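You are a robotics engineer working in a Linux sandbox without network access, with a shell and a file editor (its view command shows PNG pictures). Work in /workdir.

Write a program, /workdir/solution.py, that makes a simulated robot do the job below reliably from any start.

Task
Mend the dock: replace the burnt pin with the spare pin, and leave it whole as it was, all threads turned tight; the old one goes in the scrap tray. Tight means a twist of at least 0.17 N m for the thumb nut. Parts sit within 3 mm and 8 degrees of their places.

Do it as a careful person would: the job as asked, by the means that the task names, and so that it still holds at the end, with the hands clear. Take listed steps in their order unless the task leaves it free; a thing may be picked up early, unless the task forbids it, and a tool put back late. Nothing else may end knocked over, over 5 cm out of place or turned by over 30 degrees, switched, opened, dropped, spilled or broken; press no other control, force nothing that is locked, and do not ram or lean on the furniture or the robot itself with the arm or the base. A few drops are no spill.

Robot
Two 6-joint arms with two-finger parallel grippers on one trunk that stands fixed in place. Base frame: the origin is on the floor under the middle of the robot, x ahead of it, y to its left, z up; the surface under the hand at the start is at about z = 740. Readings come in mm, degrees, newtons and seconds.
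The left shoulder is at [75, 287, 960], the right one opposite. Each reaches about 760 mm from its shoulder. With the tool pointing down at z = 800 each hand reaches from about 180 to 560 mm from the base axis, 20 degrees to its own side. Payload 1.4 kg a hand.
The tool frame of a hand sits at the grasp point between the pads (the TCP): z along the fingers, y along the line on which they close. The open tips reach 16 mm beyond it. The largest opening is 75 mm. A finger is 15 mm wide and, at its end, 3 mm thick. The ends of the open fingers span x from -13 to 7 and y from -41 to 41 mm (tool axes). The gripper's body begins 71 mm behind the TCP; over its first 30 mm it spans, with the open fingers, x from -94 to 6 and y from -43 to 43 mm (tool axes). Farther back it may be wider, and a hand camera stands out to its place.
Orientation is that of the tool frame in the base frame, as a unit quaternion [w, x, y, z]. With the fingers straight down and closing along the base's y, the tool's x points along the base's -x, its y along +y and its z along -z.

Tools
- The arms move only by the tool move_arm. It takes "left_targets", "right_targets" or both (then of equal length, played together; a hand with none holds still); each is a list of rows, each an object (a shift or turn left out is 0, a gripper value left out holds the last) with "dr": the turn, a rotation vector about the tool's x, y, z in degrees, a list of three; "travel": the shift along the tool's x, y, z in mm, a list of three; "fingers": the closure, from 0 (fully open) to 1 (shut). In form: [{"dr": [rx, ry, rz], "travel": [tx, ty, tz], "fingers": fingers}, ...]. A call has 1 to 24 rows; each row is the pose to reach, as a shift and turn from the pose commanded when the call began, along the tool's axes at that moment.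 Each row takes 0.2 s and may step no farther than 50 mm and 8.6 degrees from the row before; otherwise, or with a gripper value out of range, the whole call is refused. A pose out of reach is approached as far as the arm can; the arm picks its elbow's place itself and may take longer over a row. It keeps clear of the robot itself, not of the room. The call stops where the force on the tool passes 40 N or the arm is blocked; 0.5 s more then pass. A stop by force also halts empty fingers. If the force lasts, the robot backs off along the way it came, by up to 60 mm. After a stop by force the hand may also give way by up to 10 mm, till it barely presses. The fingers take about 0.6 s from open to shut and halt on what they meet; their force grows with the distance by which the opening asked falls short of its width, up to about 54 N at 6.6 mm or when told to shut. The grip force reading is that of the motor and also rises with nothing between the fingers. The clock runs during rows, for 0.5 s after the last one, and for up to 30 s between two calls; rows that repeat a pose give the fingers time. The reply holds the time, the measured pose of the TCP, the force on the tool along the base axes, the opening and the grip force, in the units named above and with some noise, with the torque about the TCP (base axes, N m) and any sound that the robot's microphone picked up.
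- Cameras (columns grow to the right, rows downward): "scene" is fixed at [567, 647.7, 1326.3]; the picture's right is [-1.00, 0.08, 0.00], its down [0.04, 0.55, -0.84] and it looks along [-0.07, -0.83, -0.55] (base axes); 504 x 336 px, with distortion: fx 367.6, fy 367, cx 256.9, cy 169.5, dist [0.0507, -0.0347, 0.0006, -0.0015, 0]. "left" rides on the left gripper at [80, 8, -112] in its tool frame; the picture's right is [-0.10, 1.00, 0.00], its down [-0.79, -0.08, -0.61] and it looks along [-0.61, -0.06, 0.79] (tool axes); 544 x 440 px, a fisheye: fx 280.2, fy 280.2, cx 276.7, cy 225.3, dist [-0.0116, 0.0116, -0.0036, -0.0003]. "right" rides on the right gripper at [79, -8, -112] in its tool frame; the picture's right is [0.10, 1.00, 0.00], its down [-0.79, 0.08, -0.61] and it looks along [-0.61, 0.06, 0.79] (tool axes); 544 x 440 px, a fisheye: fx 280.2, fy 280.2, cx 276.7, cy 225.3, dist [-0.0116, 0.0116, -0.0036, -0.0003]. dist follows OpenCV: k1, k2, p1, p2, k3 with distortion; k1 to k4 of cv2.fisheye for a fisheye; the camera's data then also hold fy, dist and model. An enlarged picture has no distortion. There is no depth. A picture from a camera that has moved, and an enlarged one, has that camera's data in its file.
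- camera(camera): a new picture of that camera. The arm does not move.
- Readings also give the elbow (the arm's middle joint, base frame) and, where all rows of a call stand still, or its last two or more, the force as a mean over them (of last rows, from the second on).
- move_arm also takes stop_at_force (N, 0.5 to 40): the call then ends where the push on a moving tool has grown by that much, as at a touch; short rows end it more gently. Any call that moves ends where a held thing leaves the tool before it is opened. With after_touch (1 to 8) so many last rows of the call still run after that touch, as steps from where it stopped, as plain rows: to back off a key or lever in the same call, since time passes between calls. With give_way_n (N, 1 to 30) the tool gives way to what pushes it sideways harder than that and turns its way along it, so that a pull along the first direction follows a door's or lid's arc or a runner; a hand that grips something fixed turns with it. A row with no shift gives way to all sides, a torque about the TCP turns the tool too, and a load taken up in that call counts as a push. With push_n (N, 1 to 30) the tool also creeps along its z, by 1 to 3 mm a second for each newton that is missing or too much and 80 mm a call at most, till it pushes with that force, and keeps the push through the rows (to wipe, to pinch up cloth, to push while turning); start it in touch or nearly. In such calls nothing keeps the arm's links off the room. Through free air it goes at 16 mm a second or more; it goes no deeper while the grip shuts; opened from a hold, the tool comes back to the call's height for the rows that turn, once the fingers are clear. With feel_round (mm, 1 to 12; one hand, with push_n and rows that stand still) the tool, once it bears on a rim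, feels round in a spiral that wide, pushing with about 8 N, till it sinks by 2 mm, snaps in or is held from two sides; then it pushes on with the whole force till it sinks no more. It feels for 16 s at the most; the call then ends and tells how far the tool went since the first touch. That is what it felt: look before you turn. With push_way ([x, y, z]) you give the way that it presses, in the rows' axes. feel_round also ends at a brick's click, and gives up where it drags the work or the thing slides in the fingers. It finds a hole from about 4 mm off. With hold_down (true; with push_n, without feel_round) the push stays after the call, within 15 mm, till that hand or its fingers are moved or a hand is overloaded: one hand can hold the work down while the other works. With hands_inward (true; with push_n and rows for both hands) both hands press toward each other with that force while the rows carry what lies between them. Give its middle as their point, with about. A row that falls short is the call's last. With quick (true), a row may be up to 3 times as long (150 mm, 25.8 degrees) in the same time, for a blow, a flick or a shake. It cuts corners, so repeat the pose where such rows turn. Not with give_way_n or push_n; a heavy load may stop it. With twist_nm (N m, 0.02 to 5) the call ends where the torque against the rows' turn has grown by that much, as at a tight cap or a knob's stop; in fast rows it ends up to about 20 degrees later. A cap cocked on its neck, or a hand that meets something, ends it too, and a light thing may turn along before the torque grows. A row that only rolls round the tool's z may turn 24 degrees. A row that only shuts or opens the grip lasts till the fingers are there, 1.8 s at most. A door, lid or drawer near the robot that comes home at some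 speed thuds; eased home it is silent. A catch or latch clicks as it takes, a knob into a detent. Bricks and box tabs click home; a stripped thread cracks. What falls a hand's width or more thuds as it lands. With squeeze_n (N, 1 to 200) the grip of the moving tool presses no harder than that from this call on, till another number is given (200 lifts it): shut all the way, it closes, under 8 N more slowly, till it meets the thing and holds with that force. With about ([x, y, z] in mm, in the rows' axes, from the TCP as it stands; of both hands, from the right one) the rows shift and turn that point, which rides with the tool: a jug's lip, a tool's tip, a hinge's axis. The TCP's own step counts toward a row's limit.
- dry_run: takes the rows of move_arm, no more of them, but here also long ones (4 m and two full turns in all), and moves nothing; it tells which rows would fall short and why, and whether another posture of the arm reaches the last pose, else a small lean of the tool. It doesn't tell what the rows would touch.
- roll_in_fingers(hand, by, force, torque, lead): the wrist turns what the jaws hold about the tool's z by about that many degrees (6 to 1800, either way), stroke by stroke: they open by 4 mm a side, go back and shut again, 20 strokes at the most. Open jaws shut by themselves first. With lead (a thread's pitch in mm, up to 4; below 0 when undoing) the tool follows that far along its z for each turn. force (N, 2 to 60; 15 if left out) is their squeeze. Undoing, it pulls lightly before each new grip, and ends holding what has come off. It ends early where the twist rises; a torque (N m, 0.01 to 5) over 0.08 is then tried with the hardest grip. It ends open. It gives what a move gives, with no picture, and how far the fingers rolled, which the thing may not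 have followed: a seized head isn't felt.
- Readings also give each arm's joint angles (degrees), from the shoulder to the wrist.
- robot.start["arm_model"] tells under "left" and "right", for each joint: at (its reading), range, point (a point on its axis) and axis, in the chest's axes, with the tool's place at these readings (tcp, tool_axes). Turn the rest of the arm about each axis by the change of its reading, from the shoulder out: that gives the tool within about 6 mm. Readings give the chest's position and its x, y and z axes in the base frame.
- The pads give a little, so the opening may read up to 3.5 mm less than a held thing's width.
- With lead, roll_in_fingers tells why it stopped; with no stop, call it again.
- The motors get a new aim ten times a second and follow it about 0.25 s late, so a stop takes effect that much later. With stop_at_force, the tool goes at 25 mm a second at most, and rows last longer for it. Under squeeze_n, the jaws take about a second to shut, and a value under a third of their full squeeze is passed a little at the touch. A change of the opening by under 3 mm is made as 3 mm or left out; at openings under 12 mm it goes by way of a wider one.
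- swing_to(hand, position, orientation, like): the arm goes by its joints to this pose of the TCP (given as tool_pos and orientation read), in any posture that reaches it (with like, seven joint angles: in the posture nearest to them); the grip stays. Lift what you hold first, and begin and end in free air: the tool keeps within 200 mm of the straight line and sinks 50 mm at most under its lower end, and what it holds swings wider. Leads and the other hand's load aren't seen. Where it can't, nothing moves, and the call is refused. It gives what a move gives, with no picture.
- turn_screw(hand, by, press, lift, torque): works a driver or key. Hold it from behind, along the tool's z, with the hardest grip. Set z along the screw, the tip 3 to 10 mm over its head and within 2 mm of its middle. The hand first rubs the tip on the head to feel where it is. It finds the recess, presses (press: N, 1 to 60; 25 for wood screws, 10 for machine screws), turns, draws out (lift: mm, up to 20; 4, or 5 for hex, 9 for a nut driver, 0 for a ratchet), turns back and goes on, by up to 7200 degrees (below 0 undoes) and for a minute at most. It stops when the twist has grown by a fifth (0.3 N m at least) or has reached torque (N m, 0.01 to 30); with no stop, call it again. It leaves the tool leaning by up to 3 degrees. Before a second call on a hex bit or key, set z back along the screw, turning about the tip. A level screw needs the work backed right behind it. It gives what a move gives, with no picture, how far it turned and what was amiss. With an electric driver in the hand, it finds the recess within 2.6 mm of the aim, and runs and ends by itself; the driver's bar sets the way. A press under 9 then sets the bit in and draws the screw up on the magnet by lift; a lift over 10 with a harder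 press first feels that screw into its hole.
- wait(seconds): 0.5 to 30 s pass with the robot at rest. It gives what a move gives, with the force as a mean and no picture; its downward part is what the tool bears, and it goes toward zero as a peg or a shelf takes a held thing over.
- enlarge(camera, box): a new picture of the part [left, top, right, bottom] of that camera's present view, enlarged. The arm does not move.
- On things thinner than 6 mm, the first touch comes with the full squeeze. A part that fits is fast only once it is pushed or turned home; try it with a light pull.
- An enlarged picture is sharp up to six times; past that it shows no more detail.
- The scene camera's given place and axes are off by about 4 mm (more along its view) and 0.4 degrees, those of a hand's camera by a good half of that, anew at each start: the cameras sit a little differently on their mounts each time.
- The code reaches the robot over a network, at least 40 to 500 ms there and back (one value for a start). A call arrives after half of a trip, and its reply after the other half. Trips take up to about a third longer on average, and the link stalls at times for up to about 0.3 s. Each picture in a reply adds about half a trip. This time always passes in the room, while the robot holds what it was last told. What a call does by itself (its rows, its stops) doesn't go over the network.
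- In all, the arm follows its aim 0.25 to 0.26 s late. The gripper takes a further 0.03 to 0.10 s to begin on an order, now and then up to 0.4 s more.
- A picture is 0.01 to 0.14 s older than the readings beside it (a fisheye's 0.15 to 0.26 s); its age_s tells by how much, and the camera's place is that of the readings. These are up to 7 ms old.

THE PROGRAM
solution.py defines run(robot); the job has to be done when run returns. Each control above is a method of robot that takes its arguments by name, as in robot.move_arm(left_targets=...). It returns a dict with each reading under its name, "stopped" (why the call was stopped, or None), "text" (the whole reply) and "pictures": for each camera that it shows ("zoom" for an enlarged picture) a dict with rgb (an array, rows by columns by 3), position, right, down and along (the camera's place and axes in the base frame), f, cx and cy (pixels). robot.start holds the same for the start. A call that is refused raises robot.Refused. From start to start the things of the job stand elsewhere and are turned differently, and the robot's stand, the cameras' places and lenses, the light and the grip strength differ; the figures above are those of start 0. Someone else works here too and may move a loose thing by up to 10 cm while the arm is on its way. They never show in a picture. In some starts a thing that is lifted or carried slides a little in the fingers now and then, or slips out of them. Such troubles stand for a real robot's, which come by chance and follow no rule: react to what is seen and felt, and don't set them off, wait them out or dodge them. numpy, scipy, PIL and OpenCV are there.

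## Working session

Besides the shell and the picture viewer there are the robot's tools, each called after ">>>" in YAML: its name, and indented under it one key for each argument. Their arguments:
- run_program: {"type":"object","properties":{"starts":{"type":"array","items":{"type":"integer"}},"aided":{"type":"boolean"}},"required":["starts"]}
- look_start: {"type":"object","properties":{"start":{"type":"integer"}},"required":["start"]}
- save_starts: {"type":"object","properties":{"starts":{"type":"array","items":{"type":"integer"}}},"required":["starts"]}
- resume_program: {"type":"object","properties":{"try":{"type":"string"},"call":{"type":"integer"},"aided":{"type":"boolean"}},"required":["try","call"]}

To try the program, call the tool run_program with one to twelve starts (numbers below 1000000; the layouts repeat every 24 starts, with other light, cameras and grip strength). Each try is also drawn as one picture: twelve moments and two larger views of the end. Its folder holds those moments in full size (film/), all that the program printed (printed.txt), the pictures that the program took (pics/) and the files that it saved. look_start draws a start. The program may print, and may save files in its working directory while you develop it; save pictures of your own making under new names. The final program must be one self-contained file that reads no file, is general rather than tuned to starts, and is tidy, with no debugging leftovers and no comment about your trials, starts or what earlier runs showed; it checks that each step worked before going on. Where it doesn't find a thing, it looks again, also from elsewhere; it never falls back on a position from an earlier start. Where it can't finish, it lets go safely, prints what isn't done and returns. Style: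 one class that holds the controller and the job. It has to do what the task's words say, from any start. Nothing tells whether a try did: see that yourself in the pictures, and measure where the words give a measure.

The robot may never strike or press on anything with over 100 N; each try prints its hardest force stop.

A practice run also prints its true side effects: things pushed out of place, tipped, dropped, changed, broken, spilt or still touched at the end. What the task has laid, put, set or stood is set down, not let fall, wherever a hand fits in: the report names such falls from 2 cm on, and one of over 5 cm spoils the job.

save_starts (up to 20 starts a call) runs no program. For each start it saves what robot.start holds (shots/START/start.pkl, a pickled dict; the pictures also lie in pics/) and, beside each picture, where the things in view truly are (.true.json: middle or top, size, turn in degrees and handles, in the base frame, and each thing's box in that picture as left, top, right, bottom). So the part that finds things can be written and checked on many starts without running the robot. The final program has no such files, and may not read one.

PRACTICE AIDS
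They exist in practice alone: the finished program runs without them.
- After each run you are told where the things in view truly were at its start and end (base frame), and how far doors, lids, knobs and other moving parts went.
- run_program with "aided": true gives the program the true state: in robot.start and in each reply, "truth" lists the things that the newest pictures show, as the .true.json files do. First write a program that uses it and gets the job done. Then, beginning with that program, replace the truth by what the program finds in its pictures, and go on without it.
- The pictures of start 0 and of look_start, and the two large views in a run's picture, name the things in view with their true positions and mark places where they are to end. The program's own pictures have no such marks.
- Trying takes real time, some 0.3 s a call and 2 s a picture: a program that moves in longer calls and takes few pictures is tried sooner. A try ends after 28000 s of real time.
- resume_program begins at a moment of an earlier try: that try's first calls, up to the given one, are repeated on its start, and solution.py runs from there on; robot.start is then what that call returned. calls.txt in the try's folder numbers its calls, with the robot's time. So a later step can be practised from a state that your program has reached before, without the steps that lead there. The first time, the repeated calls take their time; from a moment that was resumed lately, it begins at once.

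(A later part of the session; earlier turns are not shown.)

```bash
        others = self.in_view(thing)
        for rest in thing.rests:
            centre = apply(rest, thing.shape.centre)
            points = eye[:2, 3] + ways[:, :2] * (TABLE + level + centre[2] - eye[2, 3]) / ways[:, 2:]
            middle = np.percentile(points, (1, 99), axis=0).mean(0)
            turns = [0] if thing.round and rest[2, 2] ** 2 > 0.9 else np.arange(0, 360 if thing.round else 180, 20)
            for yaw in turns:
                guess = shift(*middle, TABLE + level) @ spin(yaw) @ shift(*-centre[:2]) @ rest
                covariance = level_spread(guess, 2 + thing.shape.radius / 12, 2, 1, 7)
                group = [(shape, inv(eye) @ guess @ local) for shape, local in [(thing.shape, np.eye(4)), *bodies]]
                score, placed = align(self.pictures[0], group, covariance, others, 120)
                options.append((score, eye @ placed))
        return sorted(options, key=lambda option: -option[0])

    def search(self, thing):
        """Looks for a thing anywhere in the last picture."""
        eye, patches = self.eye(), self.patches(thing)
        if thing.last is not None:
            patches.sort(key=lambda ways: angle_between(unit(ways.mean(0)), unit(thing.last[:3, 3] - eye[:3, 3])))
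        for ways in patches[:4]:
            options = self.guesses(thing, ways, 0.0)
            options = [option for option in options[:3] if option[0] > 0.3]
            if options:
                self.pictures = self.pictures[:1]
                self.zoom(apply(options[0][1], thing.shape.centre), 1.3 * thing.shape.radius + 10)
            for _, guess in options:
                placed = self.measure(thing, guess, 6.0, 6.0, 2.0)
                if placed is not None and thing is self.bridge:
                    placed = self.right_way_round(placed)
                if placed is not None:
                    thing.pose = placed
                    return True
        return False

    def right_way_round(self, placed):
        """The pose of the bridge with its odd hole over the blue pin, or None where the picture doesn't tell."""
        picture, into, contrasts = self.pictures[-1], inv(self.eye()), []
        xs, ys = grid(np.arange(-6, 6.1), np.arange(-6, 6.1))
        for y in (LIVE_Y, -LIVE_Y):
            points = apply(into @ placed, np.c_[xs, ys + y, 10 + 0 * xs])
            pixels = project(picture, points)
            hidden = cast(self.in_view(self.bridge, self.live, self.burnt), unit(points))[0] < size(points)
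            if hidden.any() or not inside(picture, pixels, 2).all():
                return None
            columns, rows = np.rint(pixels).astype(int).T
            contrasts.append(np.log(picture.rgb[rows, columns] + 8).std(0).mean())
        if max(contrasts) < 1.6 * min(contrasts):
            return None
        return placed if contrasts[0] > contrasts[1] else placed @ spin(180)

    def view(self, point, distance, aside=0.0, arms=None):
        """Brings a hand's camera to look at a point; tells whether any arm could."""
        options = []
        for arm in arms or [arm for arm in self.arms if arm.calibrated]:
            swivels, leans, further = grid(aside + np.array([-15, 0, 15]), np.arange(-5, 51, 5), (1, 1.2, 1.5))
            rotations = aim(radial(arm, point) + swivels, leans)
            ahead = arm.mount[:3, 3] + np.outer(distance * further, unit(np.array([-0.27, 0, 1])))
            tools = pose(rotations, point - (rotations @ ahead[..., None])[..., 0])
            costs = strain(arm, tools) + 3 * further + (arm is not self.arm) + np.abs(swivels - aside) / 50
            costs[self.clearance(gripper(round(WIDE)), tools, 30, floor=TABLE + 40) < 25] = np.inf
            options.append((costs.min(), arm, tools[costs.argmin()]))
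        cost, arm, tool = min(options, key=lambda option: option[0])
        if cost < np.inf:
            self.use(arm)
            self.travel(tool, WIDE)
        return cost < np.inf

    def locate(self, thing):
        """Finds a thing: where it was last, from several sides, and then all over the table."""
        middle = self.dock[:3, 3]
        views = [] if thing.last is None else [(np.r_[thing.last[:2, 3], TABLE], 260, aside) for aside in (0, 55, -55)]
        views += [(middle + (x, y, 0), 330, aside) for aside in (0, 45, -45)
                  for x, y in ((-60, -130), (70, -60), (-60, 160), (40, 300), (0, -300), (-180, 0))]
        for view in views:
            if thing.pose is None and self.view(*view):
                self.look()
                self.search(thing)
        if thing.pose is None:
            raise RuntimeError(f"the {thing.name} is nowhere to be seen")

    # ------------------------------------------------------------ the first look round

    def calibrate_camera(self):
        """Measures how the camera sits on its mount, by the fingers in its picture."""
        self.zoom(apply(self.tool(), (-8, 0, 0)), 62)
        hand = gripper(round(self.width(), 1), DARK)
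        found = match(self.pictures, hand, inv(self.arm.mount), spread(3, 3, 3, 0.3, 0.3, 0.3), [])
        if found.share > 0.6:
            self.arm.mount = inv(found.pose)
        self.pictures = self.pictures[:1]
        return found.share > 0.6

    def sight_dock(self):
        """Finds the whole dock in the last picture; gives its pose in the frame of the camera, or None."""
        into, parts = inv(self.eye()), [self.bridge, self.ring, *self.nuts]
        riders = [(thing.shape, thing.seat) for thing in parts]
        around = [(shape, inv(self.bridge.seat) @ local) for shape, local in [(DOCK, np.eye(4)), *riders[1:]]]
        for ways in sorted(self.patches(self.bridge), key=len, reverse=True)[:3]:
            for _, guess in self.guesses(self.bridge, ways, self.bridge.seat[2, 3], around)[:2]:
                found = Record(pose=into @ guess @ inv(self.bridge.seat))
                for scale in (1.0, 0.5):
                    covariance = scale * spread(10, 10, 12, 4, 4, 4)
                    found = match(self.pictures, DOCK, found.pose, covariance, self.hand_in_view(), riders)
                if found.share > 0.65 and found.count > 100:
                    return found.pose
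        return None

    def calibrate(self):
        """Ties the working arm to the dock; the first sighting also fixes where the dock is taken to stand."""
        arm, known = self.arm, [(thing, thing.pose) for thing in self.things]
        dock, self.dock = self.dock, None
        self.snap(1.5)
        for thing in self.things:
            thing.pose = None
        seen = self.sight_dock() if self.calibrate_camera() else None
        self.dock = dock
        for thing, placed in known:
            thing.pose = placed
        if seen is None:
            return False
        tool, placed = self.tool(), self.eye() @ seen
        if dock is None:
            upright = pose(turn(np.degrees(np.cross(placed[:3, 2], UP))), tool[:3, 3]) @ shift(*-tool[:3, 3])
            self.set_dock(levelled(upright @ placed))
        if placed[:3, 1] @ self.dock[:3, 1] < 0:
            seen = seen @ spin(180)
        predict(arm, self.joints(), 0)
        correct(arm, self.joints(), self.dock @ inv(arm.mount @ seen), REMAINDER)
        arm.calibrated = True
        return True

    def set_dock(self, placed):
        self.dock = placed
        for thing in (*self.nuts, self.ring, self.bridge, self.burnt, self.live):
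            thing.pose, thing.seated = placed @ thing.seat, True

    def survey(self):
        """Finds the dock with each hand, which way round it stands, and what lies about it."""
        for self.arm in self.arms[::-1]:
            self.travel(self.rest_pose(self.arm), WIDE)
        spots = [np.array([x, y, TABLE]) for x in (470, 380, 580) for y in (100, 300, -60)]
        for spot, arm in ((spot, arm) for spot in spots for arm in self.arms):
            if self.dock is None and self.view(spot * (1, np.sign(arm.points[0, 1]), 1), 350, arms=[arm]):
                self.calibrate()
        if self.dock is None:
            raise RuntimeError("the dock is nowhere to be seen")
        turned = None
        for arm in sorted(self.arms, key=lambda arm: size(arm.points[0] - self.dock[:3, 3]), reverse=True):
            looks = 0
            for distance, aside in ((330, 0), (270, 40), (250, -35), (400, 20), (230, 0), (400, -20)):
                if (looks < 2 or turned is None) and self.view(self.dock[:3, 3], distance, aside, [arm]):
                    if arm.calibrated or self.calibrate():
                        looks += 1
                        self.look((self.bridge.pose[:3, 3], 70))
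                        turned = self.right_way_round(self.bridge.pose) if turned is None else turned
                        for thing in (self.tray, self.spare):
                            if thing.pose is None:
                                self.search(thing)
        if turned is None:
            raise RuntimeError("the holes in the bridge can't be made out")
        self.set_dock(self.dock if turned[:3, 1] @ self.dock[:3, 1] > 0 else self.dock @ spin(180))
        for thing in (self.tray, self.spare):
            self.locate(thing)

    # ------------------------------------------------------------ planning

    def hover_height(self, thing, placed):
        """How far a thing has to rise from a pose to be clear of the dock or the tray."""
        heights = np.arange(0, 70, 2.0)
        gaps = room(thing.shape, shift(z=heights) @ placed, self.bodies(thing), 3)
        near_tray = self.tray.pose is not None and size((placed - self.tray.pose)[:2, 3]) < 60
        return HOVER + max(heights[gaps < 2.9].max(initial=0), 30 * near_tray)

    def awkwardness(self, arm, thing, tools, rise):
        """The cost of coming down to grips from that height: the arm's strain, and the want of room for the hand."""
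        costs = strain(arm, tools)
        for height, need in ((rise, 1.0), (0, 0.7), (8, 1.0), (rise / 2, 1.0)):
            good = np.isfinite(costs)
            if height == rise:
                costs[good] = np.maximum(costs[good], strain(arm, shift(z=rise + 8) @ tools[good]))
                good = np.isfinite(costs)
            gaps = self.clearance(gripper(thing.opening), shift(z=height) @ tools[good], 9, thing)
            costs[good] += np.where(gaps < need, np.inf, (height == 8) * 2 * ramp(gaps, 9, 1))
        return costs

    def best_move(self, thing, placed, goals, costs):
        """The cheapest arm, grip and goal for taking a thing from a pose to one of the goals, or None."""
        best, rise = None, self.hover_height(thing, goals[0])
        for arm in [self.arm] if self.held else [arm for arm in self.arms if arm.calibrated]:
            if self.held:
                grips, first = inv(self.hold)[None], np.zeros(1)
            else:
                grips, off_middle = grips_of(thing, placed)
                first = self.awkwardness(arm, thing, placed @ grips, self.hover_height(thing, placed))
                first += off_middle / 40 + 0.7 * (arm is not self.arm)
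            grip, goal = grid(np.flatnonzero(np.isfinite(first)), np.arange(len(goals)))
            tools = goals[goal] @ grips[grip]
            bounds = first[grip] + costs[goal] + (swivel(arm, tools) / 150) ** 2
            bounds[(np.abs(swivel(arm, tools)) > 135) | (tools[:, 2, 2] > -0.35)] = np.inf
            order = np.argsort(bounds)[:min(2400, np.isfinite(bounds).sum())]
            for batch in np.array_split(order, range(150, len(order), 150)):
                if not len(batch) or best and bounds[batch[0]] > best.cost - 0.4:
                    break
                total = first[grip[batch]] + costs[goal[batch]] + self.awkwardness(arm, thing, tools[batch], rise)
                if total.min() < (best.cost if best else np.inf):
                    choice = batch[total.argmin()]
                    best = Record(cost=total.min(), arm=arm, grip=grips[grip[choice]], goal=goals[goal[choice]])
        return best

    def is_free(self, thing, poses):
        """Whether there is bare mat for a thing at these poses, with room round it for the fingers."""
        taken = cv2.morphologyEx((~self.clear).astype(np.uint8), cv2.MORPH_OPEN, np.ones((2, 2)))
        gaps = CELL * cv2.distanceTransform(np.pad(1 - taken[1:-1, 1:-1], 1), cv2.DIST_L2, 3)
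        cells = np.rint((apply(poses, thing.shape.points[::7]) - CELLS[0, 0])[..., :2] / CELL).astype(int)
        cells = np.clip(cells, 0, np.array(gaps.shape) - 1)
        free = gaps[cells[..., 0], cells[..., 1]].min(1) > 15
        free[free] = room(thing.shape, poses[free], self.bodies(thing), 36) > 35
        return free

    def spots(self, thing):
        """Free places on the mat where a thing can stand, and their costs."""
        xs, ys = grid(np.arange(270, 620, 20.0), np.arange(-480, 481, 20.0))
        poses = shift(xs, ys, TABLE) @ spin(bearing(self.dock[:3, 1]) - 90)
        poses = poses[self.is_free(thing, poses)]
        costs = size((poses - self.dock)[:, :2, 3]) / 150 + ramp(poses[:, 0, 3], self.dock[0, 3] - 60, self.dock[0, 3] + 40)
        order = np.argsort(costs)[:60]
        if thing.round:
            return self.spun(poses[order], costs[order], ROUND_ABOUT[::2])
        return self.spun(poses[order], costs[order], spin(np.array([0.0, 180.0, 20.0, -20.0])), (0, 1, 0.5, 0.5))

    def spun(self, poses, costs, turns, extra=0.0):
        return (poses[:, None] @ turns).reshape(-1, 4, 4), (costs[:, None] + extra + np.zeros(len(turns))).ravel()

    def seats(self, thing):
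        """The poses in which a thing is at home in the dock; a nut first rests on top of its thread."""
        seat = self.dock @ shift(z=THREAD * (thing.shape is NUT)) @ thing.seat
        if thing is self.ring:
            return self.spun(seat[None], np.zeros(1), spin(np.array([0.0, 180.0])), (0, 2))
        return self.spun(seat[None], np.zeros(1), ROUND_ABOUT if thing.round else ROUND_ABOUT[:1])

    def scrap_places(self, _):
        xs, ys = grid((-18, 0, 18), (-26, 0, 26))
        return self.spun(self.tray.pose @ shift(xs, ys, TRAY_FLOOR), np.hypot(xs, ys) / 60, ROUND_ABOUT)

    def detour(self, thing, places):
        """Free places on the mat from which a thing can go on to where it belongs."""
        held, self.held = self.held, None
        poses, costs = self.spots(thing)
        goals = places(thing)
        costs = costs + size((poses - goals[0][0])[:, :2, 3]) / 150
        found = {}
        for index in np.argsort(costs):
            key = tuple(poses[index, :3, 3 if thing.round else slice(None)].ravel().round(1))
            if key not in found and sum(found.values()) < 6 and len(found) < 40:
                found[key] = self.best_move(thing, poses[index], *goals) is not None
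            costs[index] += 0 if found.get(key) else np.inf
        self.held = held
        return poses[np.isfinite(costs)], costs[np.isfinite(costs)]

    def plan(self, thing, places):
        """The next move that brings a thing to one of its places, or else nearer to them."""
        for final, (goals, costs) in ((True, places(thing)), (False, (None, None))):
            if not final:
                goals, costs = self.detour(thing, places)
            move = self.best_move(thing, thing.pose, goals, costs) if len(goals) else None
            if move:
                move.final = final
                return move
        raise RuntimeError(f"there is no way to move the {thing.name}")

    # ------------------------------------------------------------ handling things

    def spot_of(self, thing, placed):
        return apply(placed, thing.shape.centre), thing.shape.radius + 12

    def pick(self, thing, move):
        """Measures a thing from close by, grips it and lifts it clear."""
        self.use(move.arm)
        rise, believed = self.hover_height(thing, thing.pose), thing.pose
        above = max(apply(believed, thing.shape.points)[:, 2].max() - (believed @ move.grip)[2, 3], 0) + 16
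        self.travel(shift(z=min(rise, 18) + above) @ believed @ move.grip, thing.opening)
        self.look(self.spot_of(thing, believed))
        placed = self.measure(thing, believed)
        if placed is None:
            self.lose(thing, believed)
            self.search(thing)
            raise InterruptedError(f"the {thing.name} is not where it was")
        thing.pose = placed
        if size(offset(placed, believed)) > 12:
            raise InterruptedError(f"the {thing.name} has moved")
        if self.lower(placed @ move.grip):
            self.fingers(0)
        if abs(self.width() - thing.width) > 2.5:
            self.let_go(thing)
            raise InterruptedError(f"the fingers missed the {thing.name}")
        self.hold = inv(self.tool()) @ placed
        self.hold[1, 3] = inv(move.grip)[1, 3] if thing.round else self.hold[1, 3] - (self.hold @ move.grip)[1, 3]
        self.held, thing.pose, seated, thing.seated = thing, None, thing.seated, False
        if not self.rise(rise):
            self.press(placed @ inv(self.hold), 0)
            self.let_go(thing)
            thing.pose, thing.seated = placed, seated
            return False
        return True

    def let_go(self, thing):
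        if self.held:
            thing.pose, self.held = self.tool() @ self.hold, None
        self.fingers(thing.opening)
        self.rise(40)

    def set_down(self, thing, goal):
        """Sets the load on the mat or in the tray."""
        for _ in range(2):
            self.look(self.spot_of(thing, self.tool() @ self.hold))
        self.lower(shift(z=6) @ goal @ inv(self.hold))
        self.press(goal @ inv(self.hold))

    def insert(self, thing, goal):
        """Fits the load into its seat; tells whether it went home."""
        entry = self.dock[2, 3] + thing.seat[2, 3] + thing.entry - goal[2, 3]
        mouths = [(0, 0, 0)] if thing.round else [(0, -STUD_Y, 0), (0, STUD_Y, 0)]
        spots = [(apply(goal, mouth) + UP * (entry + 12), 32) for mouth in mouths]
        reach = 25 if thing.round else 90
        for _ in range(3):
            if not self.lower(shift(z=entry + 4) @ goal @ inv(self.hold), reach):
                return False
            self.look(*spots)
            miss = apply(self.tool() @ self.hold, mouths) - apply(goal, mouths)
            if size(miss[:, :2]).max() < 0.5:
                break
        self.lower(shift(z=entry + 1.5) @ goal @ inv(self.hold), reach)
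        tool = goal @ inv(self.hold)
        for _ in range(3):
            if self.press(tool) < 2.5:
                return True
            if not self.feel(tool, 0.0 if thing.round else 0.9):
                return False
            tool[:2, 3] = self.tool()[:2, 3]
        return False

    def put(self, thing, places):
        """Carries the load to one of its places, or to a stop on the way; tells whether that was its place."""
        for _ in range(5):
            move = self.plan(thing, places)
            goal, home = move.goal, move.final and places == self.seats
            self.travel(shift(z=self.hover_height(thing, goal)) @ goal @ move.grip)
            self.look(self.spot_of(thing, self.tool() @ self.hold))
            if size(offset(goal @ inv(self.hold), goal @ move.grip)) > 10:
                continue
            if home:
                if not self.insert(thing, goal):
                    self.rise(self.hover_height(thing, goal) + goal[2, 3] - (self.tool() @ self.hold)[2, 3])
                    continue
            else:
                if move.final and places == self.scrap_places:
                    self.check_tray()
                elif not self.is_free(thing, goal[None])[0]:
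                    continue
                self.lower(shift(z=8) @ goal @ inv(self.hold), 0)
                self.press(goal @ inv(self.hold))
            self.let_go(thing)
            return move.final
        raise RuntimeError(f"the {thing.name} doesn't go into its place")

    def check_tray(self):
        placed = self.measure(self.tray, self.tray.pose)
        if placed is None or size(offset(placed, self.tray.pose)) > 10:
            self.lose(self.tray, self.tray.pose)
            self.search(self.tray)
            raise InterruptedError("the tray has moved")

    def check(self, thing, places):
        """Measures a thing that was let go; tells whether it is in one of its places."""
        believed = thing.pose
        self.look(self.spot_of(thing, believed))
        thing.pose = self.measure(thing, believed, 3.0, 3.0, 3.0)
        if thing.pose is None:
            self.lose(thing, believed)
            if not self.search(thing):
                self.locate(thing)
        if places == self.seats:
            away = np.abs(offset(thing.pose, self.seats(thing)[0])).min(0)
            thing.seated = size(away[:2]) < 2.8 and away[2] < 2 and tilt_of(thing.pose) < 5 and (thing.round or away[5] < 4)
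            return thing.seated
        if places == self.scrap_places:
            return (np.abs(apply(inv(self.tray.pose) @ thing.pose, thing.shape.centre)) < (40, 50, 32)).all()
        return True

    def bring(self, thing, places):
        """Brings a thing to one of its places, and begins anew where something comes between."""
        for _ in range(10):
            try:
                if not self.held:
                    self.locate(thing)
                if places == self.scrap_places:
                    self.locate(self.tray)
                if not self.held and not self.pick(thing, self.plan(thing, places)):
                    if thing.shape is NUT and thing.seated:
                        self.screw(thing, 1.2)
                    continue
                arrived = self.put(thing, places)
                if self.check(thing, places if arrived else self.spots) and arrived:
                    return
            except InterruptedError as trouble:
                print(f"Beginning anew: {trouble}.")
        raise RuntimeError(f"the {thing.name} could not be moved")

    # ------------------------------------------------------------ the nuts

    def strokes_for(self, nut):
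        """The arm, the lean and the run of headings with which the fingers can turn a nut furthest at a time."""
        options, point = [], apply(nut.pose, nut.sites[0, :3, 3] - UP * (nut.sink - 1))
        for arm, lean in ((arm, lean) for arm in self.arms if arm.calibrated for lean in (11, 16, 22, 28, 34, 40)):
            headings = radial(arm, point) + np.arange(-130, 131, 10.0)
            tools = pad_at(point, headings, lean)
            costs = np.maximum(strain(arm, tools), strain(arm, shift(z=30) @ tools))
            good = (costs < 3.5) & (self.clearance(gripper(38), tools, 3, nut) > 1.5)
            runs = np.split(np.arange(len(good)), np.flatnonzero(~good))
            run = max((run[good[run]] for run in runs), key=len)
            if len(run) > 3:
                options.append((len(run) / (1 + lean / 40) / (1 + 0.15 * (arm is not self.arm)), arm, lean, headings[run]))
        if not options:
            raise RuntimeError("a thumb nut is out of reach")
        return max(options, key=lambda option: option[0])[1:]

    def screw(self, nut, turns):
        """Turns a nut on its stud stroke by stroke, upwards for turns above zero."""
        arm, lean, headings = self.strokes_for(nut)
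        self.use(arm)
        first, last = headings[[0, -1]] if turns > 0 else headings[[-1, 0]]
        count = int(np.ceil(abs(turns) * 360 / abs(last - first)))
        last = first + turns * 360 / count

        def grips(start, end, rise=0.0):
            point = apply(nut.pose, nut.sites[0, :3, 3] - UP * (nut.sink - 1.0))
            share = np.linspace(0, 1, 30)
            return joints_for(arm, shift(z=rise * share) @ pad_at(point, start + (end - start) * share, lean), 0.5)[0]

        self.travel(shift(z=30) @ true_pose(arm, grips(first, first)[0]), 38)
        self.look(self.spot_of(nut, nut.pose))
        self.lower(true_pose(arm, grips(first, first)[0]))
        for stroke in range(count):
            height = nut.pose[2, 3] - self.dock[2, 3] - nut.seat[2, 3]
            rise = np.clip(height + PITCH * turns / count, 0, THREAD) - height
            self.fingers(0)
            if abs(self.width() - nut.width) > 2.5:
                raise InterruptedError("the fingers missed the thumb nut")
            self.follow(paced(grips(first, last, rise)))
            nut.pose = shift(z=rise) @ nut.pose
            self.fingers(38)
            if stroke < count - 1:
                path = grips(last, first)
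                self.follow(paced(path))
                miss = offset(true_pose(arm, path[-1]), self.tool())
                arm.lead[:3] += np.clip(0.7 * miss[:3], -3, 3)
        self.rise(30)

    def take_off(self, nut):
        self.screw(nut, THREAD / PITCH + 0.3)
        self.bring(nut, self.spots)

    def put_on(self, nut):
        self.bring(nut, self.seats)
        self.screw(nut, -THREAD / PITCH + 0.5)

    # ------------------------------------------------------------ the whole job

    def steps(self):
        yield "look at the dock", self.survey, ()
        for number, nut in enumerate(self.nuts, 1):
            yield f"take off thumb nut {number}", self.take_off, (nut,)
        for thing in (self.ring, self.bridge):
            yield f"take off the {thing.name}", self.bring, (thing, self.spots)
        yield "put the burnt pin in the scrap tray", self.bring, (self.burnt, self.scrap_places)
        for thing in (self.spare, self.bridge, self.ring):
            yield f"fit the {thing.name}", self.bring, (thing, self.seats)
        for number, nut in enumerate(self.nuts, 1):
            yield f"put on and tighten thumb nut {number}", self.put_on, (nut,)

    def work(self):
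        steps = list(self.steps())
        try:
            while steps:
                steps[0][1](*steps[0][2])
                steps.pop(0)
        except (RuntimeError, InterruptedError, self.robot.Refused) as trouble:
            print(f"Stopped: {trouble}. Not done: {'; '.join(name for name, _, _ in steps)}.")
        self.travel(self.rest_pose(self.arm))


def run(robot):
    DockMender(robot).work()
E
python3 - <<'E'
s=open('/workdir/src/b_arm.py').read()
old=s[s.index("def eased("):]
new='''def paced(path, gentle=False):
    """Rows along a path of joint angles, as fast as the arm follows well; if gentle, with a slow start and end."""
    rows = np.r_[0, np.cumsum((np.abs(np.diff(path, axis=0)) / PER_ROW).max(1) + 1e-6)]
    share = np.linspace(0, 1, int(min(1.4 * rows[-1] + 3 if gentle else rows[-1] + 1, 24)) + 1)[1:]
    share = share ** 2 * (3 - 2 * share) if gentle else share
    return np.array([np.interp(rows[-1] * share, rows, joint) for joint in path.T]).T


'''
open('/workdir/src/b_arm.py','w').write(s.replace(old,new))
s=open('/workdir/src/d_job.py').read()
s=s.replace("self.follow(eased(best[1]), width)","self.follow(paced(best[1], True), width)")
old=s[s.index("    def set_down("):s.index("    def insert(")]
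s=s.replace(old,"")
open('/workdir/src/d_job.py','w').write(s)
E
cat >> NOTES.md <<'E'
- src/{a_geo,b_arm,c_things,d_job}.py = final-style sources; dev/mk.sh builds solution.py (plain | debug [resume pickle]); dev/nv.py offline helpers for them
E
```

```text
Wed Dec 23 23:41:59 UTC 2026
```

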